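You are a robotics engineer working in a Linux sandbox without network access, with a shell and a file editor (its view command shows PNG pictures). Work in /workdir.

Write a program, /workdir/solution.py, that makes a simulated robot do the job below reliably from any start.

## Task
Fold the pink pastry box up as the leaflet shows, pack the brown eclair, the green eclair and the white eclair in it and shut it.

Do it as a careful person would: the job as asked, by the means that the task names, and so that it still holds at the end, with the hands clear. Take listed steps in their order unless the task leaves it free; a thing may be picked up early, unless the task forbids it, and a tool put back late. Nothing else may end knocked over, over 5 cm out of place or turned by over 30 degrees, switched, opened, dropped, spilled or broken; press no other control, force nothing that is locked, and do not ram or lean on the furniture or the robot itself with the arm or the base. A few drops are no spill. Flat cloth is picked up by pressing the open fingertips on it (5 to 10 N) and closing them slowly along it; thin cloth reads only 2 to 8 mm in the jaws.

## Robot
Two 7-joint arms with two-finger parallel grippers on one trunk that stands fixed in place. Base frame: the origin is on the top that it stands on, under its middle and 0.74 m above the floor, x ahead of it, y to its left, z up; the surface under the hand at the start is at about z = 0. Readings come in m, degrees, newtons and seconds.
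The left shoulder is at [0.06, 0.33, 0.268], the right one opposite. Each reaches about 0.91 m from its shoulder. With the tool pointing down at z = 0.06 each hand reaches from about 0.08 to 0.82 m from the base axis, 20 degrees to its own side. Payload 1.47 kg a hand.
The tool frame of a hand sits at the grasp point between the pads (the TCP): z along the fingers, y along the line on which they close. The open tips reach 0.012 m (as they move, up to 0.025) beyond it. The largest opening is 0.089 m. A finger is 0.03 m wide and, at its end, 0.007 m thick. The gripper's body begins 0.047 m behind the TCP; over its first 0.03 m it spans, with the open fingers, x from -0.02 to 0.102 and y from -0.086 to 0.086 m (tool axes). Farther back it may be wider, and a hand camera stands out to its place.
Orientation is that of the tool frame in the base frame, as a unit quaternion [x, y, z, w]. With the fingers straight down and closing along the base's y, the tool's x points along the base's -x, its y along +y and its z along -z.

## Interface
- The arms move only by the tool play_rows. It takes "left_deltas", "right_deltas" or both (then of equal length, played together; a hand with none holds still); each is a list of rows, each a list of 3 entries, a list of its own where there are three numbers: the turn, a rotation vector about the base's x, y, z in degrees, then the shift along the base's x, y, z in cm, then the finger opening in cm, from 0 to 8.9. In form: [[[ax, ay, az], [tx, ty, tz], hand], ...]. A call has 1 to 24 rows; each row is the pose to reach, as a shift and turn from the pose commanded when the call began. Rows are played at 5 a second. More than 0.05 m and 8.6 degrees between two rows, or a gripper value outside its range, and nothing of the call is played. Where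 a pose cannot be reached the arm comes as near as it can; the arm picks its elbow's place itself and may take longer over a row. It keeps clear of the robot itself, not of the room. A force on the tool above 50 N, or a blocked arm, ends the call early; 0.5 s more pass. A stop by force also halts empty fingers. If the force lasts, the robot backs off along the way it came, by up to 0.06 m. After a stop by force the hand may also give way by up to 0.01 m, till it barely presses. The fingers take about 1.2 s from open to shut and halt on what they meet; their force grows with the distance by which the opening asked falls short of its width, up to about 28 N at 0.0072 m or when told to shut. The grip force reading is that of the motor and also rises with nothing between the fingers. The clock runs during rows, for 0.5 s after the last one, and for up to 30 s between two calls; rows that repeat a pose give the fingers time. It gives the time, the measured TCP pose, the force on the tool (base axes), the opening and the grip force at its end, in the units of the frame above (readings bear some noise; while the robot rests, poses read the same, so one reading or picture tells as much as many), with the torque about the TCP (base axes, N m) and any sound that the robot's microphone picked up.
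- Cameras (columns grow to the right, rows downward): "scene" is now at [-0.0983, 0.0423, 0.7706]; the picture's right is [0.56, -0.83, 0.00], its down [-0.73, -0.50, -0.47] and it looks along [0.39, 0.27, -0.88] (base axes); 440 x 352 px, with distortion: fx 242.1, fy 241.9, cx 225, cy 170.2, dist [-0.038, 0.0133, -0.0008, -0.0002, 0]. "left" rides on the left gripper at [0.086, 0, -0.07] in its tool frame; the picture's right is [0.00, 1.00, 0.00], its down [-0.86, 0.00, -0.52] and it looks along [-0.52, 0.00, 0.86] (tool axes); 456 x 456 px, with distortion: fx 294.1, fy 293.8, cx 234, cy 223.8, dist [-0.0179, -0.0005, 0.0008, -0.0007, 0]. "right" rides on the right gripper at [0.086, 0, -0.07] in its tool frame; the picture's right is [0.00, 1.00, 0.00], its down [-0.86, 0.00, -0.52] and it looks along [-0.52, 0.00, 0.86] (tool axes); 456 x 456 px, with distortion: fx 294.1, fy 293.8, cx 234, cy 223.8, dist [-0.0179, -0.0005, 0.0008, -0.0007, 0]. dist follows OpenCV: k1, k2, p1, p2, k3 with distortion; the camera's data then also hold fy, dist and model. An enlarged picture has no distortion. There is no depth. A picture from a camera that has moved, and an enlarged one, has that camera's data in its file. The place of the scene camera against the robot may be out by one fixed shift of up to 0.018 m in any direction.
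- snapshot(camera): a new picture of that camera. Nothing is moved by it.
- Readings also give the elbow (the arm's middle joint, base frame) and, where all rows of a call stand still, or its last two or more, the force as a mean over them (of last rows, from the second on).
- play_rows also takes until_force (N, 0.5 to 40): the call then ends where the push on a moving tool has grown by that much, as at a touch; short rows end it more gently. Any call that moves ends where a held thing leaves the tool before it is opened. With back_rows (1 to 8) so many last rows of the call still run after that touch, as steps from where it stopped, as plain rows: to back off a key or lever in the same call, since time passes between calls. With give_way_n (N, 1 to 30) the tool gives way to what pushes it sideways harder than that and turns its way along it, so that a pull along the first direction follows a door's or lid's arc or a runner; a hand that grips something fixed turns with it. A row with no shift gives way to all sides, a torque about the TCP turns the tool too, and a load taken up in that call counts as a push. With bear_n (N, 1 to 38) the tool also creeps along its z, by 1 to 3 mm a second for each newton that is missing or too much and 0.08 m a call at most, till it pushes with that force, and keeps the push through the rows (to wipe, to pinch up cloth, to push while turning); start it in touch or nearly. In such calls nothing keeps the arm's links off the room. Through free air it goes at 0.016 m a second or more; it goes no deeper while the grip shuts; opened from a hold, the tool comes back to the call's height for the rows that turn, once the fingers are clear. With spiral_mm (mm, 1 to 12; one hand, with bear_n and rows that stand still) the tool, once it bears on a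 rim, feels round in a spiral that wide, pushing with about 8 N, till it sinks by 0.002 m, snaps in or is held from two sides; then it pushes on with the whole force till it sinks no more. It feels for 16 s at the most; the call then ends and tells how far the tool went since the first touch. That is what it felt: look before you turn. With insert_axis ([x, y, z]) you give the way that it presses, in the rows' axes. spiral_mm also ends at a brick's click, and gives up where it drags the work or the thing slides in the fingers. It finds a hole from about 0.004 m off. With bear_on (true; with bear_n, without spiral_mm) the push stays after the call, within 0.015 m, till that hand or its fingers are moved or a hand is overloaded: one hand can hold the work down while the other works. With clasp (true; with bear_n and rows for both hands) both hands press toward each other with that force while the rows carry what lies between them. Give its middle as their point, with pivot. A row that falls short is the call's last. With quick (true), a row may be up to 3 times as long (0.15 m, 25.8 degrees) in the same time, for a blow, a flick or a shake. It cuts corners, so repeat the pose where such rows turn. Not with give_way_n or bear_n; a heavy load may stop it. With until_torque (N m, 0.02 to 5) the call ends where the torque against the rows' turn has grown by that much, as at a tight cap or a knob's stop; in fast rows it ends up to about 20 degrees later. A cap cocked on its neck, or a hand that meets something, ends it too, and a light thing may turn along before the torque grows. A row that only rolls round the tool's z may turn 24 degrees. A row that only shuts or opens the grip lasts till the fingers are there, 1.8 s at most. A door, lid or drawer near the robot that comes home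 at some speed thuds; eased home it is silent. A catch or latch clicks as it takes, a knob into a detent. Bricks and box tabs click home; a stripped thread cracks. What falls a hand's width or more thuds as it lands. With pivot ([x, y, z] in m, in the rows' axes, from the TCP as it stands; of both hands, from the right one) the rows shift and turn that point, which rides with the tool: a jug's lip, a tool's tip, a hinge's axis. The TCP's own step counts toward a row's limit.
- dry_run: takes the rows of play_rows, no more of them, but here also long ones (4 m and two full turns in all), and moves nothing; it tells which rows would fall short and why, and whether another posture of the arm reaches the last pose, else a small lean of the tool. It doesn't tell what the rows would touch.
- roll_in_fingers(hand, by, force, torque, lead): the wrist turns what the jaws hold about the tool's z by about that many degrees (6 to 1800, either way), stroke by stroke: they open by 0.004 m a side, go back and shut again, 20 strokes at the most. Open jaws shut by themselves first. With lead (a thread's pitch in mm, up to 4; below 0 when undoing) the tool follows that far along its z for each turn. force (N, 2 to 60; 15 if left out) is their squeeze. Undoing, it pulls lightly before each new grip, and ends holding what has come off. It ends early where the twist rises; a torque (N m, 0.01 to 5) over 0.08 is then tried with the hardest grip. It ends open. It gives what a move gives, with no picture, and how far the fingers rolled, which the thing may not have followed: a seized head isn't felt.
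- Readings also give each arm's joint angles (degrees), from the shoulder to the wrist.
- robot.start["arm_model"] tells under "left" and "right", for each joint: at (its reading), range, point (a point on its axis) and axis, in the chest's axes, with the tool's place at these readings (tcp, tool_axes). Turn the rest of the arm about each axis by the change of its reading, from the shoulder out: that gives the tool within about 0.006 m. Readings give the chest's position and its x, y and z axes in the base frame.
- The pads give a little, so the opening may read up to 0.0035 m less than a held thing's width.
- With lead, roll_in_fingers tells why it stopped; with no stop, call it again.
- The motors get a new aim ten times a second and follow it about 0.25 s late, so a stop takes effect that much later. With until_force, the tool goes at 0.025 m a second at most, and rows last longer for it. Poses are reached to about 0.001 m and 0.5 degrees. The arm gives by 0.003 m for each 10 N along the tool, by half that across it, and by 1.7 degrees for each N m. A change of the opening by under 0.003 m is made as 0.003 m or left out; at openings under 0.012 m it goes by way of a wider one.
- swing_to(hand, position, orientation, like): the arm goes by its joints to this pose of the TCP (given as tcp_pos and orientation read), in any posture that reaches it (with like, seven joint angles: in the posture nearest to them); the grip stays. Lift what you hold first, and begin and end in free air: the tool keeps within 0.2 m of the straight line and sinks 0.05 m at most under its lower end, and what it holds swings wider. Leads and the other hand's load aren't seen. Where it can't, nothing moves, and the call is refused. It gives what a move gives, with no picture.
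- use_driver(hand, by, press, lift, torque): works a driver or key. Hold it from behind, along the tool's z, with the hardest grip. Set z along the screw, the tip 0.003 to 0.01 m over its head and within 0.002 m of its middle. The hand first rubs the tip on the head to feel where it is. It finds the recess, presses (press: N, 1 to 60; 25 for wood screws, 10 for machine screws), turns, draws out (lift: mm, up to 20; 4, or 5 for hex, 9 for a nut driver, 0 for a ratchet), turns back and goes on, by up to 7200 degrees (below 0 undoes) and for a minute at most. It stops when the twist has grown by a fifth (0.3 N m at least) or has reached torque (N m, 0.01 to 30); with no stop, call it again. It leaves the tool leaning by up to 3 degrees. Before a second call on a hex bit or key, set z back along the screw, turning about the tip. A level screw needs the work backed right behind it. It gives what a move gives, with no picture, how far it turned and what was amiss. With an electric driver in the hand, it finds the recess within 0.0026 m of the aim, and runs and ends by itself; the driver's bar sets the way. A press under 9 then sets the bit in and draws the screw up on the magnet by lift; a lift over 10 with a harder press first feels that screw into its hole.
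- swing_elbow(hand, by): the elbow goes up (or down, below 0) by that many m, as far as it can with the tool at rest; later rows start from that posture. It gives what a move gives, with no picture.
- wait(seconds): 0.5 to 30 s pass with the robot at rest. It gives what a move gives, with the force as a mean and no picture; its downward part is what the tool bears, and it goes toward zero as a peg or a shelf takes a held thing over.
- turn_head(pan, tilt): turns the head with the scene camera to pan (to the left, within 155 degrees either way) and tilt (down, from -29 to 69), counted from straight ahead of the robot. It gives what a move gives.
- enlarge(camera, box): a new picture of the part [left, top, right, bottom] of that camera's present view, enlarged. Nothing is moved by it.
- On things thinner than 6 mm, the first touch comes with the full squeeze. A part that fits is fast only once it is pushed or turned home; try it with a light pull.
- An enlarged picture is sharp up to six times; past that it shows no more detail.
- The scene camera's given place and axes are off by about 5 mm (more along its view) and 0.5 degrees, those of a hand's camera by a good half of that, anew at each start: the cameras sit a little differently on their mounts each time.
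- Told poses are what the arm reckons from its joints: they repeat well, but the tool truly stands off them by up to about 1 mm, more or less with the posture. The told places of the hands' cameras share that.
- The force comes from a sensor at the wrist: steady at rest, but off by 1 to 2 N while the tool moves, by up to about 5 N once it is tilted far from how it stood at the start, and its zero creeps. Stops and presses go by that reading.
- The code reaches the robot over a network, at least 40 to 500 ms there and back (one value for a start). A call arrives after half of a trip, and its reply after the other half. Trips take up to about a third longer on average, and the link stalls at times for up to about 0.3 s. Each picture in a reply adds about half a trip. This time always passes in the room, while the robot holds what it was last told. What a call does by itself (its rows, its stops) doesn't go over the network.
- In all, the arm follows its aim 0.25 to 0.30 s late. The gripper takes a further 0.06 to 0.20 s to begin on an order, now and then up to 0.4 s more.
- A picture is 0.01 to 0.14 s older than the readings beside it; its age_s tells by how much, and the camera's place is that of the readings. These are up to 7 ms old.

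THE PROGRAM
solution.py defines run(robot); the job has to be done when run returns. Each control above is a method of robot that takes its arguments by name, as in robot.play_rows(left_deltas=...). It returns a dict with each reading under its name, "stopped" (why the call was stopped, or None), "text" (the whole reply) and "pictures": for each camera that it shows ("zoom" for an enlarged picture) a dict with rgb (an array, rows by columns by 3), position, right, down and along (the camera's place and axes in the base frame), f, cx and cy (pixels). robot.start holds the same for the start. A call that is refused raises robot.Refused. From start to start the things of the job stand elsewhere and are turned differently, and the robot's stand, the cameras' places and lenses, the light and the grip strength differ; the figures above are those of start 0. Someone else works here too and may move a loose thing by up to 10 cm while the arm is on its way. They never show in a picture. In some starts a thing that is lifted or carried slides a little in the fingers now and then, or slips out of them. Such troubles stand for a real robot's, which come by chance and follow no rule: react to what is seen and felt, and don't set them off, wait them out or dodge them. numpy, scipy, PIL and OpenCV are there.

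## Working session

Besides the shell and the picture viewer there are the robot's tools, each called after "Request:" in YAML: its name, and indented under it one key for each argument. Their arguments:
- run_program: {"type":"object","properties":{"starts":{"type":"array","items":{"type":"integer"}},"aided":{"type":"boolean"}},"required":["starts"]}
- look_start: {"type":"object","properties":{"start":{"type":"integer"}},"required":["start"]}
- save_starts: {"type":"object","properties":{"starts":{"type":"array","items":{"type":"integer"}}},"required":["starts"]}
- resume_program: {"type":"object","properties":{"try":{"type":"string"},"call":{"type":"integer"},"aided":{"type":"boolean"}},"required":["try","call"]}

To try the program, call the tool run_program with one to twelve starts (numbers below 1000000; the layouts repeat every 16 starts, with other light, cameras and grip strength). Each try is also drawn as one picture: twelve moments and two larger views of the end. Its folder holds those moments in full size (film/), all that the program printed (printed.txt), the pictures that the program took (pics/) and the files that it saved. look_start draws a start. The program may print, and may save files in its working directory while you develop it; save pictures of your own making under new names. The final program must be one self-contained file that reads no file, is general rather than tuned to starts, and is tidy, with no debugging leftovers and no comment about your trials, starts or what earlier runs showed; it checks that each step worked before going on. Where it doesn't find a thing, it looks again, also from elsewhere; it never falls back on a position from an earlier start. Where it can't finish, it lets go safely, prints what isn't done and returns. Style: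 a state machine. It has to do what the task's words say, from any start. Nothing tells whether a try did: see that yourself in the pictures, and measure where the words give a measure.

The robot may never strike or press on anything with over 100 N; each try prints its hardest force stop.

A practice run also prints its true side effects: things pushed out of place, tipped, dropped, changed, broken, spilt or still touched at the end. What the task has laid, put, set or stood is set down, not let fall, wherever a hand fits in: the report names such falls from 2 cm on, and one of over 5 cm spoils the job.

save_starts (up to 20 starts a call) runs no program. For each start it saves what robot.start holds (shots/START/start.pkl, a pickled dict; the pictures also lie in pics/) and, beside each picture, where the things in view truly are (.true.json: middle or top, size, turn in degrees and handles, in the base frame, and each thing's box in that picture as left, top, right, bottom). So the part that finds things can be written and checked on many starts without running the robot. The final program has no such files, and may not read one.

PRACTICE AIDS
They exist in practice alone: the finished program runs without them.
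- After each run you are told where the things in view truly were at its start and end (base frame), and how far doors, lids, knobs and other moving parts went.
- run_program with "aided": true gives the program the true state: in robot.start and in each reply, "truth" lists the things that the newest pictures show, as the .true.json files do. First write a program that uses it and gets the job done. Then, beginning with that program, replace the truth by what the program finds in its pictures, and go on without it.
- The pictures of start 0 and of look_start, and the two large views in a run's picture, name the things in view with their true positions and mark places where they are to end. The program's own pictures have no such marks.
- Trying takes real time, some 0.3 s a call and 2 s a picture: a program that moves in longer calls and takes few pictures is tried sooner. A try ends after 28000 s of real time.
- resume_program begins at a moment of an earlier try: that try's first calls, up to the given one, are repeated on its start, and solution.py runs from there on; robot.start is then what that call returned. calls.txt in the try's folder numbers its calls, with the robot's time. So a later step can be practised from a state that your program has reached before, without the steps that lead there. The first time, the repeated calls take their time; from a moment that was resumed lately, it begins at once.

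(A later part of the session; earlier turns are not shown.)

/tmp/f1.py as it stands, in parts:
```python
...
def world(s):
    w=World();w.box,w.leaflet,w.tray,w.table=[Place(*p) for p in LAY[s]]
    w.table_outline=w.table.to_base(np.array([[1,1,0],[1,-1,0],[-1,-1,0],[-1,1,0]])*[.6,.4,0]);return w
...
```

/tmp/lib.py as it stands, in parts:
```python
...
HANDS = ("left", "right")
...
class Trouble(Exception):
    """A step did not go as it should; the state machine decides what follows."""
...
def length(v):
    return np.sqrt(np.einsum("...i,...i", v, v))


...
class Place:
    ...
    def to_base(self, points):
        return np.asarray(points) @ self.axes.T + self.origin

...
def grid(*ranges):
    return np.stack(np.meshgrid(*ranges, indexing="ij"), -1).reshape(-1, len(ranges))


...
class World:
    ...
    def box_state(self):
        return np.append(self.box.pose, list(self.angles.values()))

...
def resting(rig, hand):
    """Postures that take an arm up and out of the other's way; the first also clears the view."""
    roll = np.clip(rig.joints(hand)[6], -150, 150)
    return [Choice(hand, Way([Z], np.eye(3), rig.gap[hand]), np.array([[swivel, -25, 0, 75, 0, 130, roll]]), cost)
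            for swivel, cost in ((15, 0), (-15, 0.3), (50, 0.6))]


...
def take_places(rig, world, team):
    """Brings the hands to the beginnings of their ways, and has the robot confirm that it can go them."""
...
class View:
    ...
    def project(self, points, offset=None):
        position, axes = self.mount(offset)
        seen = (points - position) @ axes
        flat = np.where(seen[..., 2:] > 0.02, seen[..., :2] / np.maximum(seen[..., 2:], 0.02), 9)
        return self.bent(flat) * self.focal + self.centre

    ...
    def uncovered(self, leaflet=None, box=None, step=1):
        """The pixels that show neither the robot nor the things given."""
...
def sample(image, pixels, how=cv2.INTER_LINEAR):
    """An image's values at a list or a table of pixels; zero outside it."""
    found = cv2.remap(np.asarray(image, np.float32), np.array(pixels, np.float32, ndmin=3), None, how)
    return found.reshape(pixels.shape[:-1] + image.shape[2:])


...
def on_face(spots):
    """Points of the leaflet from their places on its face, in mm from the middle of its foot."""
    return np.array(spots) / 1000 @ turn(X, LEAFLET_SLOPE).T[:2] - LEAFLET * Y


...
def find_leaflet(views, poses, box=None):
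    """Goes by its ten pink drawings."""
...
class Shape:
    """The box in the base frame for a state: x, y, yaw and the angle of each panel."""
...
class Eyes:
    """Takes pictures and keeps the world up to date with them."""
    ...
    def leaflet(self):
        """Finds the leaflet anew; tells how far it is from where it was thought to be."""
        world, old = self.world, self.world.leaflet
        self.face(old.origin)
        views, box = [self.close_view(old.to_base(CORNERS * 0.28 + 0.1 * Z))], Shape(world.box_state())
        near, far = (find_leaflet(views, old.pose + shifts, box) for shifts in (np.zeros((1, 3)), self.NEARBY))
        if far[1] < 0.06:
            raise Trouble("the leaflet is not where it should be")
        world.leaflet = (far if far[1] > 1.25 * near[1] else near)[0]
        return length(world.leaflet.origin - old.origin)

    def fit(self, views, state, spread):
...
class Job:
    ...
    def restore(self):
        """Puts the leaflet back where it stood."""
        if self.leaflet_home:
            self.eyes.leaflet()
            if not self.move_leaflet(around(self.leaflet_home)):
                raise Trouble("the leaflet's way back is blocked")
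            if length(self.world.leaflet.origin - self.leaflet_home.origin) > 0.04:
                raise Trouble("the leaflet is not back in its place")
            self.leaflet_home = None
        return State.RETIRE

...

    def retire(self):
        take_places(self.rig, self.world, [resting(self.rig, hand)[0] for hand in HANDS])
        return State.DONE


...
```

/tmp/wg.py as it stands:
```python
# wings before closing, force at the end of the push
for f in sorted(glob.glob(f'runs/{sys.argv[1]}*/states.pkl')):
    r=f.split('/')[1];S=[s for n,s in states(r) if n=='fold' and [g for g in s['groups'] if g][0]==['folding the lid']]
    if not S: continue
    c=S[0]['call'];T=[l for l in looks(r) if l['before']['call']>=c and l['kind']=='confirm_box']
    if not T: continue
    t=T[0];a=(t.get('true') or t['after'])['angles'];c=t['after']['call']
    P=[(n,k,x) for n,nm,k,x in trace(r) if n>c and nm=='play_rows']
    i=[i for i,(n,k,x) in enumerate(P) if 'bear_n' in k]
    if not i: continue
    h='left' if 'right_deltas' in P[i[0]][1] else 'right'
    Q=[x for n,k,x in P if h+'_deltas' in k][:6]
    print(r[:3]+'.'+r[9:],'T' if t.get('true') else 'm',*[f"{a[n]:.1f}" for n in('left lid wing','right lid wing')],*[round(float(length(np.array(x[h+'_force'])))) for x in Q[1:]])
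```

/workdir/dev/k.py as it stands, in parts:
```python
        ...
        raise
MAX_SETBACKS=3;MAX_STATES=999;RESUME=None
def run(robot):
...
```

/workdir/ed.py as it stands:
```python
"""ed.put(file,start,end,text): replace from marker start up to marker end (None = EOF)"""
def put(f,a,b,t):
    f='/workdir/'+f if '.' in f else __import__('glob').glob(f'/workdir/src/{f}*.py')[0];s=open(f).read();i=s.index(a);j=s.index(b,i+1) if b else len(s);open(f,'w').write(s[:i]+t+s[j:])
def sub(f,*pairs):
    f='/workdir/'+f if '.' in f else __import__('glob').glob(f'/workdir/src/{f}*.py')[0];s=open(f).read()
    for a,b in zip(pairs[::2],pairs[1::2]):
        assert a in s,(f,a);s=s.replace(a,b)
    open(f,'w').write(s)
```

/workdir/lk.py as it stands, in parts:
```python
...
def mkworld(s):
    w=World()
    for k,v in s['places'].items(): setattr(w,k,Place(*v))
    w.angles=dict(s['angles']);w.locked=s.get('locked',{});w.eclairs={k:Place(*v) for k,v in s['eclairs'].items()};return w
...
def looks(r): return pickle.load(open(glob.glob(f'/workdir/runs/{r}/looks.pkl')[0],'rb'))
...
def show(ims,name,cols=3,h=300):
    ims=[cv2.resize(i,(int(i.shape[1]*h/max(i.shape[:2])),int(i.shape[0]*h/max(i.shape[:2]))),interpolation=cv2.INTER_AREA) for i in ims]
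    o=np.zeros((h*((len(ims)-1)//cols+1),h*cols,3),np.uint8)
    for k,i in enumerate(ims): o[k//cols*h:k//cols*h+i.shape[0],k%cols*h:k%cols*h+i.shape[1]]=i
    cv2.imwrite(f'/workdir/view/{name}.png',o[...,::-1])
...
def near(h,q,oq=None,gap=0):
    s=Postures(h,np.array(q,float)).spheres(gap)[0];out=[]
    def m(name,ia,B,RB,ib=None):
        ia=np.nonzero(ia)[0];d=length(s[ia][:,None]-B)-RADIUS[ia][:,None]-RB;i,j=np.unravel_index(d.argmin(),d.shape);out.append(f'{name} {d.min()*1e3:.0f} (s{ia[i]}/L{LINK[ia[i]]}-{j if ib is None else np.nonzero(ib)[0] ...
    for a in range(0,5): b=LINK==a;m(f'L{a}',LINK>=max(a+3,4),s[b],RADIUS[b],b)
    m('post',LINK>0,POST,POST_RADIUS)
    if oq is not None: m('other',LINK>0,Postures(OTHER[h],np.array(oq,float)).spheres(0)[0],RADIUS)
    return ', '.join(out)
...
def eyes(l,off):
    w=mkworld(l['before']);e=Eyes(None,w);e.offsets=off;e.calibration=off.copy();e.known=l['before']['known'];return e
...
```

```bash
cd /workdir && cat > /tmp/lf.py <<'E'
ims=[]
for f in sorted(glob.glob(f'runs/{sys.argv[1]}*/looks.pkl')):
  r=f.split('/')[1];o=[]
  for l in looks(r):
    if l['kind']!='leaflet': continue
    w=mkworld(l['before']);p=l['pics'][-1];v=V(p,l['before']['offsets']);box=Shape(w.box_state());old=w.leaflet
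    nr,fr=(find_leaflet([v],old.pose+s,box) for s in(np.zeros((1,3)),Eyes.NEARBY))
    pts=old.to_base(on_face(grid((-152,-51,51,152),(48,141,222))));seen=sample(v.uncovered(box=box),v.project(pts)).mean()
    d=length(fr[0].origin-nr[0].origin)
    o.append(f"{nr[1]:.2f}/{seen:.1f}"+(f"[{fr[1]:.2f} {d*1e3:.0f}]" if d>.02 else ''))
    if d>.05 and fr[1]>1.25*nr[1]: ims.append(np.uint8(rgb(p)*np.where(v.uncovered(box=box)[...,None],1,[.6,.6,1])))
  if o: print(r[:3]+'.'+r[9:],*o)
if ims: show(ims,'a',3,350)
E
./py '0[67][2589]' < /tmp/lf.py
```

```text
065.0 0.24/1.0 0.15/0.6 0.24/1.0 0.15/0.5 0.24/1.0
065.4 0.22/0.9 0.11/0.4 0.08/0.4[0.09 132] 0.13/0.3 0.20/0.7
068.18 0.23/1.0 0.24/1.0 0.24/1.0 0.24/1.0 0.24/1.0
068.24 0.23/1.0 0.23/1.0 0.21/0.9 0.23/1.0 0.23/1.0
068.25 0.23/1.0 0.23/1.0 0.23/1.0 0.23/1.0 0.23/1.0
068.29 0.23/1.0 0.16/0.6 0.21/0.8 0.24/1.0 0.24/1.0
068.30 0.12/0.2 0.12/0.4 0.15/0.8 0.24/1.0 0.24/1.0
068.31 0.23/1.0 0.24/1.0 0.24/1.0 0.24/1.0 0.23/1.0
069.32 0.24/0.9 0.15/0.6
069.36 0.21/0.9 0.11/0.2 0.12/0.3 0.09/0.4 0.17/0.6
069.38 0.24/1.0 0.25/1.0
069.43 0.22/0.8 0.15/0.3 0.19/0.8 0.24/1.0 0.24/1.0
072.48 0.23/1.0 0.14/0.6 0.23/1.0 0.22/1.0 0.23/1.0
072.50 0.22/1.0 0.23/1.0 0.14/0.8 0.23/1.0 0.23/1.0
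072.54 0.23/1.0 0.24/1.0 0.14/0.8 0.25/1.0 0.24/1.0
072.57 0.24/1.0 0.25/1.0 0.05/0.1[0.06 96] 0.25/1.0 0.21/1.0
075.57 0.06/0.1[0.08 115] 0.12/1.0[0.25 115] 0.25/1.0 0.25/1.0 0.25/1.0
```

View /workdir/view/a.png

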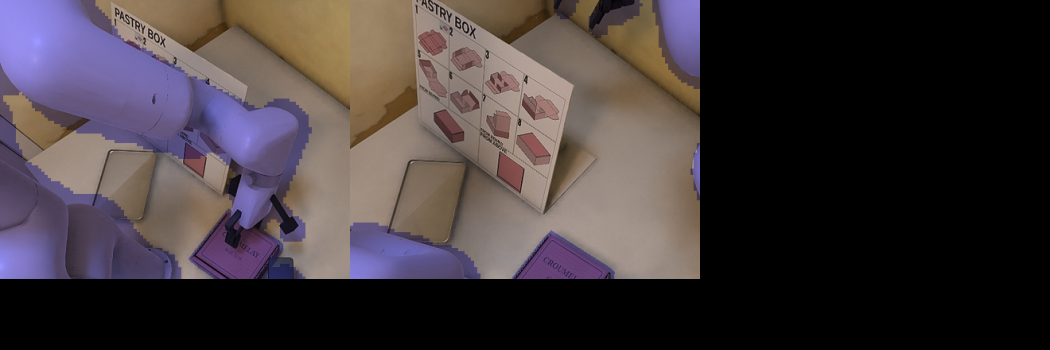

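```bash
cd /workdir && python3 - <<'E'
from ed import *
sub('h','''        if far[1] < 0.06:
            raise Trouble("the leaflet is not where it should be")
        world.leaflet = (far if far[1] > 1.25 * near[1] else near)[0]
        return length(world.leaflet.origin - old.origin)
''','''        place, likeness = far if far[1] > max(1.25 * near[1], 0.13) else near
        if likeness < 0.06:
            raise Trouble("the leaflet is not where it should be")
        world.leaflet = place
        return length(place.origin - old.origin)
''')
sub('j','''        if self.leaflet_home:
            self.eyes.leaflet()
''','''        if self.leaflet_home:
            self.rest_arms()
            self.eyes.leaflet()
''','''    def retire(self):
        take_places(self.rig, self.world, [resting(self.rig, hand)[0] for hand in HANDS])
''','''    def rest_arms(self):
        take_places(self.rig, self.world, [resting(self.rig, hand)[0] for hand in HANDS])

    def retire(self):
        self.rest_arms()
''')
sub('dev/k.py','MAX_SETBACKS=3','MAX_SETBACKS=5')
E
./build.sh k; awk 'length>120' /tmp/lib.py; sed -n '175,310p' src/d_plan.py
```

```text
    def clearances(self, joints):
        spheres = Postures(self.hand, joints).spheres(self.gap)
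        return np.stack(self.world.room_gaps(self.hand, spheres) + [
            card_gap(self.frames, self.world.box.to_local(spheres[:, LINK >= 6]), RADIUS[LINK >= 6]),
            spheres[:, FINGERS, 2].min(1) - 0.02, hull_gap(spheres[:, MOVING], ROOMY[MOVING], self.other, ROOMY)], 1)

    def free_part(self, a, b):
        """The postures from a toward b up to the first tight one, and whether that is all."""
        joints = np.linspace(a, b, int(np.abs(b - a).max() / 2.5) + 2)
        for first in range(0, len(joints), 16):
            part = joints[first:first + 16]
            away = np.abs(part[:, None] - self.ends).max(-1, keepdims=True)
            wanted = np.minimum((self.end_gaps - 0.003 + away * self.margin / 100).min(1), self.margin)
            tight = np.nonzero((self.clearances(part) < wanted).any(1))[0]
            if len(tight):
                return joints[:first + tight[0]], False
        return joints, True

    def lifted(self, joints):
        """Paths that take the tool straight up from a posture, each a little higher."""
        paths, arm = [[joints]], Postures(self.hand, joints)
        for height in np.arange(0.05, 0.3, 0.05):
            higher = follow(self.hand, paths[-1][-1][None], arm.tcp + height * Z, arm.tool)[0][0]
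            if joint_margin(higher) < 5 or not self.free_part(paths[-1][-1], higher)[1]:
                break
            paths.append(paths[-1] + [higher])
        return paths

    def find(self, rounds=1200):
        """Grows a tree of paths from either end till they meet; later rounds ask for less room."""
        start, goal = self.ends
        if self.free_part(start, goal)[1]:
            return [start, goal]
        trees = [self.lifted(start), self.lifted(goal)]
        for n in range(rounds):
            self.margin = 0.03 if n < rounds / 2 else 0.018
            a, b = (tree[RANDOM.integers(len(tree))][-1] for tree in trees)
            target = a + (b - a) * RANDOM.uniform(0, 1, 7) + RANDOM.normal(0, RANDOM.uniform(5, 40), 7)
            target = np.clip(target - RANDOM.uniform(0, 30) * np.eye(7)[3], JOINT_LOW + 8, JOINT_HIGH - 8)
            halves = {}
            for side in (n % 2, 1 - n % 2):
                branch = trees[side][length(np.array([path[-1] for path in trees[side]]) - target).argmin()]
                part, whole = self.free_part(branch[-1], target)
                if len(part) < 4 and not whole:
                    break
                target = part[-1 if whole else -2]
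                halves[side] = branch + [target]
                trees[side].append(halves[side])
            if len(halves) == 2 and whole:
                return self.shortened(halves[0] + halves[1][-2::-1])
        return None

    def shortened(self, path):
        for _ in range(25 * len(path)):
            if len(path) == 2:
                break
            i = RANDOM.integers(1, len(path) - 1)
            nearer = path[i] + ((path[i - 1] + path[i + 1]) / 2 - path[i]) * RANDOM.uniform(0, 1, 7) ** 2
            if self.free_part(path[i - 1], path[i + 1])[1]:
                del path[i]
            elif self.free_part(path[i - 1], nearer)[1] and self.free_part(nearer, path[i + 1])[1]:
                path[i] = nearer
        return path


def resting(rig, hand):
    """Postures that take an arm up and out of the other's way; the first also clears the view."""
    roll = np.clip(rig.joints(hand)[6], -150, 150)
    return [Choice(hand, Way([Z], np.eye(3), rig.gap[hand]), np.array([[swivel, -25, 0, 75, 0, 130, roll]]), cost)
            for swivel, cost in ((15, 0), (-15, 0.3), (50, 0.6))]


def lone_team(rig, world, frame, angles, ways, hands=HANDS, worked=PANELS):
    """The cost and the choices for a move of one hand while the other rests."""
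    workers = {hand: choices(world, frame, angles, hand, rig.joints(hand), ways, 40, worked) for hand in hands}
    return min((best_team(workers[hand], resting(rig, OTHER[hand])) for hand in hands), key=cost_of)


def travel(rig, world, goals, tries=3):
    """Brings one or both arms to the given postures, one after the other; plans anew if a swing goes astray."""
    def routes(legs):
        at, found = {hand: rig.joints(hand) for hand in HANDS}, []
        for hand, goal in legs:
            other = Postures(OTHER[hand], at[OTHER[hand]]).spheres(rig.gap[OTHER[hand]])[0]
            found.append(Route(world, hand, rig.gap[hand], other, at[hand], goal))
            at[hand] = goal
        if min(route.end_gaps[1, -1] for route in found) < 0.003:
            return None
        paths = list(itertools.takewhile(bool, (route.find() for route in found)))
        return paths if len(paths) == len(legs) else None

    orders = [list(order) for order in itertools.permutations(goals.items())]
    if len(goals) == 2:
        orders += [[(order[1][0], rest.joints[0])] + order
                   for order in orders for rest in resting(rig, order[1][0])[:2]]
    for legs in orders:
        paths = routes(legs)
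        if paths:
            try:
                for (hand, _), path in zip(legs, paths):
                    for joints in between(np.array(path), [12 * tries] * 6 + [72])[1:]:
                        rig.swing(hand, joints)
            except Refusal:
                if tries == 1:
                    raise
                travel(rig, world, goals, tries - 1)
            return
    raise Refusal("no free way for the arms")


def take_places(rig, world, team):
    """Brings the hands to the beginnings of their ways, and has the robot confirm that it can go them."""
    world.team = team
    for choice in team:
        rig.grip(choice.hand, choice.way.gap)
    travel(rig, world, {choice.hand: choice.joints[0] for choice in team})
    rig.rehearse({choice.hand: Postures(choice.hand, choice.joints) for choice in team})


def withdraw(rig, hand):
    """Loosens a hand's grip and draws it back from the table, by the first way that is free."""
    rig.aim[hand] = point, tool = rig.pose(hand)
    if 0.001 < rig.opening(hand) - rig.gap[hand] or point[2] < 0.09 or length(rig.force(hand)) > 6:
        rig.grip(hand, min(rig.opening(hand) + 0.008, 0.089))
        for direction in (-tool[:, 2], Z, unit(SHOULDER[hand] + 0.3 * X - point)):
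            with contextlib.suppress(Trouble):
                if not rig.shift(hand, direction * 0.07, until_force=20):
                    return
```

Request:
run_program:
  starts: [64,65,67,68,70,71,72,75,77,78,79,76]
  aided: true

```text
start 64: the program ran to its end; ended at 1344 s after 711 calls; force stops 0; side effects: none; picture: runs/076_start64/film.png
truly, at the start (base frame, m): pink pastry box middle [0.124, 0.187, 0.002], turned 143.0 degrees; eclair middle [0.293, 0.477, 0.017], turned 42.0 degrees; pink pastry box inside top [0.123, 0.186, 0.003], turned 143.0 degrees; eclair middle [0.34, 0.524, 0.017], turned 45.0 degrees; eclair middle [0.387, 0.57, 0.017], turned 48.0 degrees; leaflet middle [0.281, 0.016, 0.133], turned -132.0 degrees; pink pastry box left front ear middle [0.262, 0.202, 0.002], turned to -0.0 degrees (shut 90.0, open 0.0); pink pastry box left side middle [0.206, 0.126, 0.002], turned to -0.0 degrees (shut 90.0, open 0.0); pink pastry box left back ear middle [0.15, 0.05, 0.002], turned to 0.0 degrees (shut 90.0, open 0.0); pink pastry box front wall middle [0.18, 0.263, 0.002], turned to -0.0 degrees (shut 90.0, open 0.0); pink pastry box wall top middle [0.198, 0.286, 0.002], turned to -0.0 degrees (shut 90.0, open 0.0); door lever middle [0.442, 0.953, 0.281], turned to -0.0 degrees (shut 0.0, open 40.0); pink pastry box inner wall middle [0.215, 0.309, 0.002], turned to 0.0 degrees (shut 90.0, open 0.0); pink pastry box left lid wing middle [0.085, -0.018, 0.002], turned to 0.0 degrees (shut 90.0, open 0.0)
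truly, at the end (base frame, m): pink pastry box middle [0.236, 0.297, 0.002], turned -171.0 degrees
truly, parts that move: pink pastry box left front ear turns from 90 (shut) to 0 (open) degrees: -0 at the start, -4.7 to 120.3 on the way, 89.6 at the end; pink pastry box left side turns from 90 (shut) to 0 (open) degrees: -0 at the start, -0 to 137.3 on the way, 89.5 at the end; pink pastry box left back ear turns from 90 (shut) to 0 (open) degrees: 0 at the start, -4.7 to 90 on the way, 89.4 at the end; pink pastry box front wall turns from 90 (shut) to 0 (open) degrees: -0 at the start, -0.1 to 99.3 on the way, 89.6 at the end; pink pastry box wall top turns from 90 (shut) to 0 (open) degrees: -0 at the start, -0.5 to 81.7 on the way, 77.7 at the end; door lever turns from 0 (shut) to 40 (open) degrees: -0 at the start, -0 to -0 on the way, -0 at the end; pink pastry box inner wall turns from 90 (shut) to 0 (open) degrees: 0 at the start, 0 to 131.3 on the way, 101.3 at the end; pink pastry box left lid wing turns from 90 (shut) to 0 (open) degrees: 0 at the start, 0 to 168 on the way, 87.9 at the end
The box is folded, packed and shut.

start 65: the program ran to its end; ended at 1158 s after 612 calls; force stops 0; side effects: none; picture: runs/076_start65/film.png
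truly, at the start (base frame, m): pink pastry box middle [0.204, -0.129, 0.002], turned -20.0 degrees; eclair middle [0.161, -0.476, 0.017], turned -180.0 degrees; pink pastry box inside top [0.205, -0.128, 0.003], turned -20.0 degrees; eclair middle [0.095, -0.48, 0.017], turned -177.0 degrees; eclair middle [0.029, -0.484, 0.017], turned -174.0 degrees; pink pastry box right lid wing middle [0.354, 0.016, 0.002], turned to 0.0 degrees (shut 90.0, open 0.0); pink pastry box right back ear middle [0.332, -0.075, 0.002], turned to 0.0 degrees (shut 90.0, open 0.0); pink pastry box right side middle [0.301, -0.164, 0.002], turned to -0.0 degrees (shut 90.0, open 0.0); pink pastry box lid middle [0.267, 0.044, 0.002], turned to 0.0 degrees (shut 90.0, open 0.0); pink pastry box back wall middle [0.236, -0.04, 0.002], turned to -0.0 degrees (shut 90.0, open 0.0); pink pastry box lid flap middle [0.296, 0.124, 0.002], turned to 0.0 degrees (shut 90.0, open 0.0); pink pastry box right front ear middle [0.268, -0.253, 0.002], turned to -0.0 degrees (shut 90.0, open 0.0); pink pastry box left lid wing middle [0.182, 0.078, 0.002], turned to 0.0 degrees (shut 90.0, open 0.0); pink pastry box left back ear middle [0.14, -0.006, 0.002], turned to 0.0 degrees (shut 90.0, open 0.0); eclair tray middle [0.095, -0.48, 0.005], turned -177.0 degrees; pink pastry box front wall middle [0.172, -0.219, 0.002], turned to -0.0 degrees (shut 90.0, open 0.0)
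truly, at the end (base frame, m): pink pastry box middle [0.289, -0.064, 0.002], turned -13.0 degrees
truly, parts that move: pink pastry box right lid wing turns from 90 (shut) to 0 (open) degrees: 0 at the start, 0 to 167.3 on the way, 87.9 at the end; pink pastry box right back ear turns from 90 (shut) to 0 (open) degrees: 0 at the start, -2.5 to 90 on the way, 89.6 at the end; pink pastry box right side turns from 90 (shut) to 0 (open) degrees: -0 at the start, -0 to 135.9 on the way, 89.4 at the end; pink pastry box lid turns from 90 (shut) to 0 (open) degrees: 0 at the start, -1.7 to 93.3 on the way, 93.3 at the end; pink pastry box back wall turns from 90 (shut) to 0 (open) degrees: -0 at the start, -0.9 to 90.5 on the way, 87.6 at the end; pink pastry box lid flap turns from 90 (shut) to 0 (open) degrees: 0 at the start, 0 to 102.2 on the way, 86.5 at the end; pink pastry box right front ear turns from 90 (shut) to 0 (open) degrees: -0 at the start, -2.5 to 120.3 on the way, 89.6 at the end; pink pastry box left lid wing turns from 90 (shut) to 0 (open) degrees: 0 at the start, 0 to 169.1 on the way, 87.9 at the end
The box is folded, packed and shut.

start 67: the program ran to its end; ended at 1532 s after 693 calls; force stops 0; side effects: none; picture: runs/076_start67/film.png
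truly, at the start (base frame, m): pink pastry box middle [0.087, -0.156, 0.002], turned -27.0 degrees; eclair middle [0.06, -0.521, 0.017], turned -31.0 degrees; pink pastry box inside top [0.088, -0.155, 0.003], turned -27.0 degrees; eclair middle [0.119, -0.551, 0.017], turned -28.0 degrees; eclair middle [0.178, -0.581, 0.017], turned -24.0 degrees; eclair tray middle [0.119, -0.551, 0.005], turned -28.0 degrees; pink pastry box right lid wing middle [0.253, -0.03, 0.002], turned to 0.0 degrees (shut 90.0, open 0.0); pink pastry box right back ear middle [0.221, -0.118, 0.002], turned to 0.0 degrees (shut 90.0, open 0.0); pink pastry box lid flap middle [0.208, 0.084, 0.002], turned to 0.0 degrees (shut 90.0, open 0.0); pink pastry box lid middle [0.17, 0.008, 0.002], turned to 0.0 degrees (shut 90.0, open 0.0); pink pastry box back wall middle [0.13, -0.072, 0.002], turned to -0.0 degrees (shut 90.0, open 0.0); pink pastry box right side middle [0.178, -0.202, 0.002], turned to -0.0 degrees (shut 90.0, open 0.0)
truly, at the end (base frame, m): pink pastry box middle [0.166, -0.079, 0.002], turned -67.0 degrees
truly, parts that move: pink pastry box right lid wing turns from 90 (shut) to 0 (open) degrees: 0 at the start, 0 to 167.7 on the way, 87.9 at the end; pink pastry box right back ear turns from 90 (shut) to 0 (open) degrees: 0 at the start, -1.8 to 90 on the way, 89.5 at the end; pink pastry box lid flap turns from 90 (shut) to 0 (open) degrees: 0 at the start, 0 to 101.3 on the way, 86.8 at the end; pink pastry box lid turns from 90 (shut) to 0 (open) degrees: 0 at the start, -1.7 to 92.9 on the way, 92.9 at the end; pink pastry box back wall turns from 90 (shut) to 0 (open) degrees: -0 at the start, -0.9 to 90.5 on the way, 87.5 at the end; pink pastry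 box right side turns from 90 (shut) to 0 (open) degrees: -0 at the start, -0 to 135.4 on the way, 89.3 at the end; pink pastry box inner wall turns from 90 (shut) to 0 (open) degrees: 0 at the start, 0 to 132.7 on the way, 91.9 at the end; pink pastry box right front ear turns from 90 (shut) to 0 (open) degrees: -0 at the start, -23.2 to 120.8 on the way, 89.6 at the end
The box is folded, packed and shut.

start 68: the program ran to its end; ended at 1196 s after 637 calls; force stops 0; side effects: none; picture: runs/076_start68/film.png
truly, at the start (base frame, m): pink pastry box middle [0.137, 0.196, 0.002], turned 179.0 degrees; eclair middle [0.2, 0.502, 0.017], turned 139.0 degrees; pink pastry box inside top [0.136, 0.195, 0.003], turned 179.0 degrees; eclair middle [0.148, 0.542, 0.017], turned 142.0 degrees; eclair middle [0.096, 0.583, 0.017], turned 145.0 degrees; door lever middle [-0.161, 0.886, 0.281], turned to -0.0 degrees (shut 0.0, open 40.0); leaflet middle [0.426, 0.26, 0.133], turned -93.0 degrees; eclair tray middle [0.148, 0.542, 0.005], turned 142.0 degrees; pink pastry box left lid wing middle [0.224, 0.007, 0.002], turned to 0.0 degrees (shut 90.0, open 0.0); pink pastry box left back ear middle [0.237, 0.1, 0.002], turned to 0.0 degrees (shut 90.0, open 0.0); pink pastry box left side middle [0.239, 0.194, 0.002], turned to -0.0 degrees (shut 90.0, open 0.0)
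truly, at the end (base frame, m): pink pastry box middle [0.415, -0.029, 0.002], turned -165.0 degrees
truly, parts that move: door lever turns from 0 (shut) to 40 (open) degrees: -0 at the start, -0 to -0 on the way, -0 at the end; pink pastry box left lid wing turns from 90 (shut) to 0 (open) degrees: 0 at the start, 0 to 167.1 on the way, 87.9 at the end; pink pastry box left back ear turns from 90 (shut) to 0 (open) degrees: 0 at the start, -3.3 to 90 on the way, 89.6 at the end; pink pastry box left side turns from 90 (shut) to 0 (open) degrees: -0 at the start, -0 to 136.5 on the way, 89.3 at the end; pink pastry box inner wall turns from 90 (shut) to 0 (open) degrees: 0 at the start, 0 to 133.7 on the way, 97.8 at the end; pink pastry box wall top turns from 90 (shut) to 0 (open) degrees: -0 at the start, -0.4 to 83 on the way, 81.3 at the end; pink pastry box left front ear turns from 90 (shut) to 0 (open) degrees: -0 at the start, -3.3 to 119.6 on the way, 89.6 at the end; pink pastry box front wall turns from 90 (shut) to 0 (open) degrees: -0 at the start, -0.1 to 99.2 on the way, 89.5 at the end
The box is folded, packed and shut.

start 70: the simulator could not run this start; take another

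start 71: the program ran to its end; ended at 1382 s after 743 calls; force stops 1, the hardest at 67 N; side effects: none; picture: runs/076_start71/film.png
truly, at the start (base frame, m): pink pastry box middle [0.076, 0.149, 0.002], turned 16.0 degrees; eclair middle [0.058, -0.185, 0.017], turned 12.0 degrees; pink pastry box inside top [0.076, 0.151, 0.003], turned 16.0 degrees; eclair middle [0.121, -0.168, 0.017], turned 15.0 degrees; eclair middle [0.185, -0.151, 0.017], turned 18.0 degrees; pink pastry box right front ear middle [0.201, 0.086, 0.002], turned to -0.0 degrees (shut 90.0, open 0.0); pink pastry box right side middle [0.175, 0.177, 0.002], turned to -0.0 degrees (shut 90.0, open 0.0); door lever middle [0.361, -0.586, 0.281], turned to -0.0 degrees (shut 0.0, open 40.0); pink pastry box right back ear middle [0.148, 0.268, 0.002], turned to 0.0 degrees (shut 90.0, open 0.0); eclair tray middle [0.121, -0.168, 0.005], turned 15.0 degrees; pink pastry box front wall middle [0.103, 0.058, 0.002], turned to -0.0 degrees (shut 90.0, open 0.0); pink pastry box wall top middle [0.111, 0.03, 0.002], turned to -0.0 degrees (shut 90.0, open 0.0); pink pastry box inner wall middle [0.119, 0.003, 0.002], turned to 0.0 degrees (shut 90.0, open 0.0); door middle [0.65, -0.586, 0.259], turned to 0.0 degrees (shut 0.0, open 100.0)
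truly, at the end (base frame, m): pink pastry box middle [0.188, 0.101, 0.002], turned -94.0 degrees; door lever middle [0.361, -0.586, 0.281], turned to -0.0 degrees (shut 0.0, open 40.0)
truly, parts that move: pink pastry box right front ear turns from 90 (shut) to 0 (open) degrees: -0 at the start, -4.4 to 119.4 on the way, 89.6 at the end; pink pastry box right side turns from 90 (shut) to 0 (open) degrees: -0 at the start, -0 to 137 on the way, 90.1 at the end; door lever turns from 0 (shut) to 40 (open) degrees: -0 at the start, -0 to -0 on the way, -0 at the end; pink pastry box right back ear turns from 90 (shut) to 0 (open) degrees: 0 at the start, -37 to 90 on the way, 89.5 at the end; pink pastry box front wall turns from 90 (shut) to 0 (open) degrees: -0 at the start, -0.2 to 99.1 on the way, 89.5 at the end; pink pastry box wall top turns from 90 (shut) to 0 (open) degrees: -0 at the start, -0.4 to 82.9 on the way, 80.4 at the end; pink pastry box inner wall turns from 90 (shut) to 0 (open) degrees: 0 at the start, 0 to 135.6 on the way, 98.7 at the end; door turns from 0 (shut) to 100 (open) degrees: 0 at the start, 0 to 0 on the way, 0 at the end
The box is folded, packed and shut.

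start 72: the program ran to its end; ended at 1345 s after 642 calls; force stops 0; side effects: none; picture: runs/076_start72/film.png
truly, at the start (base frame, m): pink pastry box middle [0.098, 0.137, 0.002], turned 126.0 degrees; eclair middle [0.378, 0.317, 0.017], turned 152.0 degrees; pink pastry box inside top [0.097, 0.136, 0.003], turned 126.0 degrees; eclair middle [0.318, 0.345, 0.017], turned 155.0 degrees; eclair middle [0.259, 0.373, 0.017], turned 158.0 degrees; leaflet middle [0.303, -0.037, 0.133], turned -134.0 degrees; door lever middle [0.371, 0.882, 0.281], turned to -0.0 degrees (shut 0.0, open 40.0); pink pastry box left front ear middle [0.235, 0.11, 0.002], turned to -0.0 degrees (shut 90.0, open 0.0); eclair tray middle [0.318, 0.345, 0.005], turned 155.0 degrees; pink pastry box left side middle [0.158, 0.054, 0.002], turned to -0.0 degrees (shut 90.0, open 0.0); pink pastry box inner wall middle [0.221, 0.226, 0.002], turned to 0.0 degrees (shut 90.0, open 0.0); pink pastry box wall top middle [0.198, 0.21, 0.002], turned to -0.0 degrees (shut 90.0, open 0.0); pink pastry box front wall middle [0.175, 0.193, 0.002], turned to -0.0 degrees (shut 90.0, open 0.0); pink pastry box left back ear middle [0.082, -0.001, 0.002], turned to 0.0 degrees (shut 90.0, open 0.0)
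truly, at the end (base frame, m): pink pastry box middle [0.099, 0.119, 0.002], turned -122.0 degrees
truly, parts that move: door lever turns from 0 (shut) to 40 (open) degrees: -0 at the start, -0 to -0 on the way, -0 at the end; pink pastry box left front ear turns from 90 (shut) to 0 (open) degrees: -0 at the start, -3.6 to 119 on the way, 89.6 at the end; pink pastry box left side turns from 90 (shut) to 0 (open) degrees: -0 at the start, -0 to 136.6 on the way, 89.4 at the end; pink pastry box inner wall turns from 90 (shut) to 0 (open) degrees: 0 at the start, 0 to 132.2 on the way, 99.7 at the end; pink pastry box wall top turns from 90 (shut) to 0 (open) degrees: -0 at the start, -0.4 to 81.5 on the way, 79.4 at the end; pink pastry box front wall turns from 90 (shut) to 0 (open) degrees: -0 at the start, -0.1 to 98.8 on the way, 89.5 at the end; pink pastry box left back ear turns from 90 (shut) to 0 (open) degrees: 0 at the start, -3.6 to 90 on the way, 89.5 at the end; pink pastry box right front ear turns from 90 (shut) to 0 (open) degrees: -0 at the start, -1.3 to 119.3 on the way, 89.6 at the end
The box is folded, packed and shut.

start 75: the program ran to its end; ended at 1085 s after 635 calls; force stops 0; side effects: none; picture: runs/076_start75/film.png
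truly, at the start (base frame, m): pink pastry box middle [0.221, 0.239, 0.002], turned 145.0 degrees; eclair middle [0.329, 0.484, 0.017], turned -14.0 degrees; pink pastry box inside top [0.22, 0.237, 0.003], turned 145.0 degrees; eclair middle [0.394, 0.472, 0.017], turned -11.0 degrees; eclair middle [0.459, 0.46, 0.017], turned -8.0 degrees; leaflet middle [0.346, 0.014, 0.133], turned -127.0 degrees; eclair tray middle [0.394, 0.472, 0.005], turned -11.0 degrees; pink pastry box inner wall middle [0.308, 0.364, 0.002], turned to 0.0 degrees (shut 90.0, open 0.0); pink pastry box wall top middle [0.291, 0.34, 0.002], turned to -0.0 degrees (shut 90.0, open 0.0); pink pastry box left back ear middle [0.251, 0.103, 0.002], turned to 0.0 degrees (shut 90.0, open 0.0); pink pastry box left side middle [0.305, 0.181, 0.002], turned to -0.0 degrees (shut 90.0, open 0.0); pink pastry box right front ear middle [0.191, 0.375, 0.002], turned to -0.0 degrees (shut 90.0, open 0.0); pink pastry box front wall middle [0.275, 0.317, 0.002], turned to -0.0 degrees (shut 90.0, open 0.0); pink pastry box left front ear middle [0.359, 0.259, 0.002], turned to -0.0 degrees (shut 90.0, open 0.0); pink pastry box left lid wing middle [0.189, 0.033, 0.002], turned to 0.0 degrees (shut 90.0, open 0.0)
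truly, at the end (base frame, m): pink pastry box middle [0.232, 0.26, 0.002], turned -167.0 degrees
truly, parts that move: pink pastry box inner wall turns from 90 (shut) to 0 (open) degrees: 0 at the start, 0 to 129.1 on the way, 98.2 at the end; pink pastry box wall top turns from 90 (shut) to 0 (open) degrees: -0 at the start, -0.5 to 82.9 on the way, 80.9 at the end; pink pastry box left back ear turns from 90 (shut) to 0 (open) degrees: 0 at the start, -1.7 to 90 on the way, 89.5 at the end; pink pastry box left side turns from 90 (shut) to 0 (open) degrees: -0 at the start, -0 to 135.4 on the way, 89.4 at the end; pink pastry box right front ear turns from 90 (shut) to 0 (open) degrees: -0 at the start, -5.9 to 119.8 on the way, 89.6 at the end; pink pastry box front wall turns from 90 (shut) to 0 (open) degrees: -0 at the start, -0.1 to 99.1 on the way, 89.5 at the end; pink pastry box left front ear turns from 90 (shut) to 0 (open) degrees: -0 at the start, -1.7 to 120 on the way, 89.6 at the end; pink pastry box left lid wing turns from 90 (shut) to 0 (open) degrees: 0 at the start, 0 to 169.5 on the way, 87.9 at the end
The box is folded, packed and shut.

start 77: the program ran to its end; ended at 1365 s after 665 calls; force stops 0; side effects: none; picture: runs/076_start77/film.png
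truly, at the start (base frame, m): pink pastry box middle [0.186, 0.207, 0.002], turned 146.0 degrees; eclair middle [0.423, 0.427, 0.017], turned 126.0 degrees; pink pastry box inside top [0.185, 0.206, 0.003], turned 146.0 degrees; eclair middle [0.382, 0.478, 0.017], turned 129.0 degrees; eclair middle [0.341, 0.53, 0.017], turned 132.0 degrees; leaflet middle [0.438, 0.11, 0.133], turned -123.0 degrees; eclair tray middle [0.382, 0.478, 0.005], turned 129.0 degrees; pink pastry box left back ear middle [0.218, 0.072, 0.002], turned to 0.0 degrees (shut 90.0, open 0.0); pink pastry box left side middle [0.271, 0.15, 0.002], turned to -0.0 degrees (shut 90.0, open 0.0); pink pastry box left lid wing middle [0.156, 0.001, 0.002], turned to 0.0 degrees (shut 90.0, open 0.0); pink pastry box inner wall middle [0.272, 0.333, 0.002], turned to 0.0 degrees (shut 90.0, open 0.0); pink pastry box left front ear middle [0.324, 0.228, 0.002], turned to -0.0 degrees (shut 90.0, open 0.0); pink pastry box wall top middle [0.256, 0.309, 0.002], turned to -0.0 degrees (shut 90.0, open 0.0); pink pastry box back wall middle [0.133, 0.129, 0.002], turned to -0.0 degrees (shut 90.0, open 0.0); pink pastry box front wall middle [0.239, 0.285, 0.002], turned to -0.0 degrees (shut 90.0, open 0.0); pink pastry box right front ear middle [0.155, 0.343, 0.002], turned to -0.0 degrees (shut 90.0, open 0.0)
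truly, at the end (base frame, m): pink pastry box middle [0.161, 0.107, 0.002], turned -112.0 degrees
truly, parts that move: pink pastry box left back ear turns from 90 (shut) to 0 (open) degrees: 0 at the start, -3.1 to 90 on the way, 89.7 at the end; pink pastry box left side turns from 90 (shut) to 0 (open) degrees: -0 at the start, -0 to 136.3 on the way, 89.4 at the end; pink pastry box left lid wing turns from 90 (shut) to 0 (open) degrees: 0 at the start, 0 to 168.9 on the way, 87.9 at the end; pink pastry box inner wall turns from 90 (shut) to 0 (open) degrees: 0 at the start, 0 to 129 on the way, 96.7 at the end; pink pastry box left front ear turns from 90 (shut) to 0 (open) degrees: -0 at the start, -3.1 to 119.5 on the way, 89.6 at the end; pink pastry box wall top turns from 90 (shut) to 0 (open) degrees: -0 at the start, -0.2 to 84.1 on the way, 82.4 at the end; pink pastry box back wall turns from 90 (shut) to 0 (open) degrees: -0 at the start, -0.8 to 90.5 on the way, 87.6 at the end; pink pastry box front wall turns from 90 (shut) to 0 (open) degrees: -0 at the start, -0.1 to 98.8 on the way, 89.5 at the end
The box is folded, packed and shut.

start 78: the program ran to its end; ended at 1271 s after 667 calls; force stops 0; side effects: none; picture: runs/076_start78/film.png
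truly, at the start (base frame, m): pink pastry box middle [0.127, 0.189, 0.002], turned 124.0 degrees; eclair middle [0.35, 0.5, 0.017], turned -11.0 degrees; pink pastry box inside top [0.125, 0.188, 0.003], turned 124.0 degrees; eclair middle [0.415, 0.49, 0.017], turned -8.0 degrees; eclair middle [0.48, 0.481, 0.017], turned -5.0 degrees; leaflet middle [0.345, 0.009, 0.133], turned -154.0 degrees; eclair tray middle [0.415, 0.49, 0.005], turned -8.0 degrees; pink pastry box left front ear middle [0.262, 0.156, 0.002], turned to -0.0 degrees (shut 90.0, open 0.0); pink pastry box left side middle [0.183, 0.104, 0.002], turned to -0.0 degrees (shut 90.0, open 0.0); pink pastry box inner wall middle [0.254, 0.273, 0.002], turned to 0.0 degrees (shut 90.0, open 0.0); pink pastry box wall top middle [0.23, 0.257, 0.002], turned to -0.0 degrees (shut 90.0, open 0.0); pink pastry box front wall middle [0.206, 0.241, 0.002], turned to -0.0 degrees (shut 90.0, open 0.0); pink pastry box right front ear middle [0.15, 0.326, 0.002], turned to -0.0 degrees (shut 90.0, open 0.0); pink pastry box left back ear middle [0.104, 0.052, 0.002], turned to 0.0 degrees (shut 90.0, open 0.0)
truly, at the end (base frame, m): pink pastry box middle [0.32, 0.228, 0.002], turned -175.0 degrees
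truly, parts that move: pink pastry box left front ear turns from 90 (shut) to 0 (open) degrees: -0 at the start, -4.5 to 125 on the way, 89.6 at the end; pink pastry box left side turns from 90 (shut) to 0 (open) degrees: -0 at the start, -0 to 137.1 on the way, 89.2 at the end; pink pastry box inner wall turns from 90 (shut) to 0 (open) degrees: 0 at the start, 0 to 129.3 on the way, 98.1 at the end; pink pastry box wall top turns from 90 (shut) to 0 (open) degrees: -0 at the start, -0.7 to 82.8 on the way, 81 at the end; pink pastry box front wall turns from 90 (shut) to 0 (open) degrees: -0 at the start, -0 to 101.4 on the way, 89.5 at the end; pink pastry box right front ear turns from 90 (shut) to 0 (open) degrees: -0 at the start, -2.6 to 125 on the way, 89.6 at the end; pink pastry box left back ear turns from 90 (shut) to 0 (open) degrees: 0 at the start, -4.4 to 90 on the way, 89.5 at the end; pink pastry box right side turns from 90 (shut) to 0 (open) degrees: -0 at the start, -0 to 136 on the way, 89.2 at the end
The box is folded, packed and shut.

start 79: the simulator could not run this start; take another

start 76: the program ran to its end; ended at 1429 s after 670 calls; force stops 0; side effects: none; picture: runs/076_start76/film.png
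truly, at the start (base frame, m): pink pastry box middle [0.128, -0.177, 0.002], turned 25.0 degrees; eclair middle [0.082, -0.585, 0.017], turned 114.0 degrees; pink pastry box inside top [0.127, -0.175, 0.003], turned 25.0 degrees; eclair middle [0.051, -0.526, 0.017], turned 117.0 degrees; eclair middle [0.021, -0.468, 0.017], turned 120.0 degrees; eclair tray middle [0.051, -0.526, 0.005], turned 117.0 degrees; pink pastry box right side middle [0.22, -0.134, 0.002], turned to -0.0 degrees (shut 90.0, open 0.0); pink pastry box right back ear middle [0.18, -0.048, 0.002], turned to 0.0 degrees (shut 90.0, open 0.0); pink pastry box right front ear middle [0.26, -0.22, 0.002], turned to -0.0 degrees (shut 90.0, open 0.0); pink pastry box right lid wing middle [0.131, 0.031, 0.002], turned to 0.0 degrees (shut 90.0, open 0.0); pink pastry box back wall middle [0.088, -0.091, 0.002], turned to -0.0 degrees (shut 90.0, open 0.0); pink pastry box front wall middle [0.167, -0.263, 0.002], turned to -0.0 degrees (shut 90.0, open 0.0)
truly, at the end (base frame, m): pink pastry box middle [0.14, -0.113, 0.002], turned -67.0 degrees; pink pastry box inside top [0.141, -0.113, 0.003], turned -67.0 degrees
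truly, parts that move: pink pastry box right side turns from 90 (shut) to 0 (open) degrees: -0 at the start, -0 to 136.2 on the way, 89.4 at the end; pink pastry box right back ear turns from 90 (shut) to 0 (open) degrees: 0 at the start, -3 to 90 on the way, 89.5 at the end; pink pastry box right front ear turns from 90 (shut) to 0 (open) degrees: -0 at the start, -3 to 117.9 on the way, 89.6 at the end; pink pastry box right lid wing turns from 90 (shut) to 0 (open) degrees: 0 at the start, 0 to 167.3 on the way, 87.9 at the end; pink pastry box back wall turns from 90 (shut) to 0 (open) degrees: -0 at the start, -0.7 to 90.5 on the way, 87.6 at the end; pink pastry box front wall turns from 90 (shut) to 0 (open) degrees: -0 at the start, -0.1 to 98.4 on the way, 89.6 at the end; pink pastry box inner wall turns from 90 (shut) to 0 (open) degrees: 0 at the start, 0 to 134.1 on the way, 101 at the end; pink pastry box wall top turns from 90 (shut) to 0 (open) degrees: -0 at the start, -0.3 to 79.9 on the way, 78.1 at the end
The box is folded, packed and shut.
```

```bash
cd /workdir && cp -r src src_076; ls runs/076_start64/film | tr '\n' ' '; grep -H "TROUBLE" runs/076*/log.txt | cut -c10-170; cat > /tmp/end.py <<'E'
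ims=[]
for d in sorted(glob.glob(f'runs/{sys.argv[1]}*/film')):
    r=d.split('/')[1];fs=sorted(glob.glob(d+'/*'))
    if glob.glob(f'runs/{r}/looks.pkl'):
        l=[l for l in looks(r) if l['kind']=='box'][-1];T={t['name'][16:]:t['now'] for p in l['pics'] for t in p['truth'] or [] if 'now' in t}
        print(r,[T.get(n) for n in('back wall','lid','lid flap')],[round(l['after']['angles'][n]) for n in('back wall','lid','lid flap')])
E
./py 076 < /tmp/end.py; ./py '076' < /tmp/wg.py; grep -A4 -B2 "67 N" runs/076_start71/log.txt | cut -c1-200
```

```text
00_0s.png 01_20s.png 02_81s.png 03_135s.png 04_192s.png 05_295s.png 06_436s.png 07_601s.png 08_783s.png 09_995s.png 10_1180s.png 11_1344s.png start67/log.txt:TROUBLE the green eclair has been moved pick:2442
start71/log.txt:TROUBLE stopped in row 4 (left hand): the force on the tool passed its limit at 67 N (the readings are from after the  fold:2420 do:1498 through:
start77/log.txt:TROUBLE folding the right side has not worked fold:2422
076_start64 [87.6, 94.1, None] [88, 92, 86]
076_start65 [87.6, 93.3, 86.5] [86, 93, 86]
076_start67 [87.5, 92.9, 86.8] [88, 92, 86]
076_start68 [87.5, 92.6, 87.1] [88, 91, 73]
076_start71 [87.6, 93.8, None] [87, 93, 86]
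076_start72 [87.6, 93.5, None] [86, 93, 86]
076_start75 [87.6, 93.4, None] [94, 95, 86]
076_start76 [87.6, 93.2, 86.5] [86, 90, 84]
076_start77 [87.6, 93.6, None] [87, 93, 86]
076_start78 [87.5, 92.2, 87.4] [88, 103, 86]
076.64 T 86.3 86.4 1 1 1 2 4
076.65 T 87.0 86.0 2 1 1 1 4
076.67 T 88.0 87.1 1 2 2 2 4
076.68 T 86.1 86.9 1 1 1 2 6
076.71 T 86.2 85.2 1 2 2 2 4
076.72 T 88.2 87.4 1 1 1 1 4
076.75 T 86.6 86.3 3 2 1 1 4
076.76 T 86.6 86.7 2 3 3 3 4
076.77 T 87.6 88.2 3 2 3 2 4
076.78 T 86.6 86.8 2 2 2 2 6
FOLD #172 t331 lbe 1
  box  ERRlbe+45
TROUBLE stopped in row 4 (left hand): the force on the tool passed its limit at 67 N (the readings are from after the  fold:2420 do:1498 through:436
RECOVER #189 t357 
  box  lbe=-36  v5
FOLD #204 t379 lbe 2
  box  lbe=89 
```

```bash
cd /workdir && sed -n '5,20p' runs/076_start71/log.txt | cut -c1-100; ./py <<'E'
ang('076_start71',60,205,'ls rs lbe rbe lfe rfe')
tr('076_start71',183,190)
import collections
# ears' true angles after the sides were raised
out=[]
for f in sorted(glob.glob('runs/0[67]*/looks.pkl')):
  r=f.split('/')[1]
  for l in looks(r):
    if l['kind']=='box' and l.get('true') and l['args'] and any('side' in k for k in l['args'][0]) and len(l['args'][0])==1:
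        w=list(l['args'][0])[0].split()[0];t=l['true']['angles'];m=l['after']['angles'];e=[f'{w} {p} ear' for p in('back','front')]
        out.append((round(min(t[k] for k in e)),r[:3]+'.'+r[9:],[round(m[k]-t[k]) for k in e],round(t[w+' side'])))
print(len(out),sorted(out)[:12])
ims=[cv2.imread(sorted(glob.glob(d+'/*'))[-1])[...,::-1] for d in sorted(glob.glob('runs/076*/film'))];print(ims[0].shape);show(ims,'a',5,280)
E
```

```text
CLEAR #23 t44 
CALIBRATE #23 t44 
FOLD #48 t83 rs 3
  box  rs=73 ERRrbe+15
SHIFT #74 t130 
  box  ERRrbe+15
  box  ERRrbe+13
FOLD #99 t192 ls 2
  box  ERRrbe+13
  box  ls=70 ERRrbe+13
FOLD #130 t246 rbe 1
  box  ERRrbe+13
  box  rs=66 rbe=89 
SHIFT #153 t278 
  box  ERRlbe+45
FOLD #172 t331 lbe 1
71 box [ 0.2  0.6 -0.1] [ 76.2 148.6  16.2] ls0 lfe0 lbe0 rs72 rfe-1 rbe-15
87 conf [ 0.8 -0.1 -0.1] [ 76.2 148.6  16.2] ls0 lfe0 lbe0 rs72 rfe-1 rbe-15
96 box [ 0.8 -0.4 -0. ] [186.  148.2   9.8] ls0 lfe0 lbe0 rs70 rfe-1 rbe-15
112 conf [ 0.4 -0.5 -0.3] [186.  148.2   9.8] ls0 lfe0 lbe0 rs70 rfe-1 rbe-15
127 box [ 0.5 -0.1 -0.1] [185.8 148.7   9.9] ls69 lfe-1 lbe-1 rs68 rfe-1 rbe-15
140 conf [0.6 0.8 0.1] [185.8 148.7   9.9] ls69 lfe-1 lbe-0 rs68 rfe-1 rbe-15
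150 box [0.9 0.5 0.2] [185.6 148.3   9.8] ls70 lfe-1 lbe-1 rs64 rfe-1 rbe87
160 conf [ 0.5  0.2 -0.1] [185.6 148.2   9.8] ls69 lfe-1 lbe-1 rs64 rfe-1 rbe87
169 box [ 0.3  0.2 -0.1] [180.  150.9 -82.4] ls73 lfe-1 lbe-45 rs70 rfe-1 rbe87
182 conf [0.9 0.4 0. ] [180.1 150.9 -82.3] ls73 lfe-1 lbe-45 rs70 rfe-1 rbe88
193 box [1.1 0.7 0.1] [178.1 149.7 -82.1] ls68 lfe-1 lbe-38 rs70 rfe-1 rbe87
186 r 4 [   0.6 -149.    32.1] F [ 0.  0. -0.] 0 
187 r 11 [   0.6 -149.1   27.2] F [-0.  0.  0.] 0 stopped in row 8 (
188 r 9 [   1.1 -149.2   26.8] F [-2. -4. 22.] 0 
189 l 24 [-118.7   91.2   68.7] F [-1. -1.  4.] 0 stopped in row 4 (
190 l 1 [-119.    91.    68.9] F [-0.  1.  1.] 8 
88 [(-16, '076.67', [0, 0], 73), (-15, '067.7', [-1, 0], 73), (-15, '076.71', [15, 0], 72), (-8, '071.38', [0, 1], 72), (-8, '076.67', [0, 3], 70), (-8, '076.76', [1, 1], 74), (-5, '068.21', [1, 4], 71), (-1, '064.1', [1, 0], 70), (-1, '064.1', [1, 0], 70), (-1, '064.4', [0, 0], 71), (-1, '064.4', [1, 0], 71), (-1, '065.0', [0, 0], 70)]
(400, 640, 3)
```

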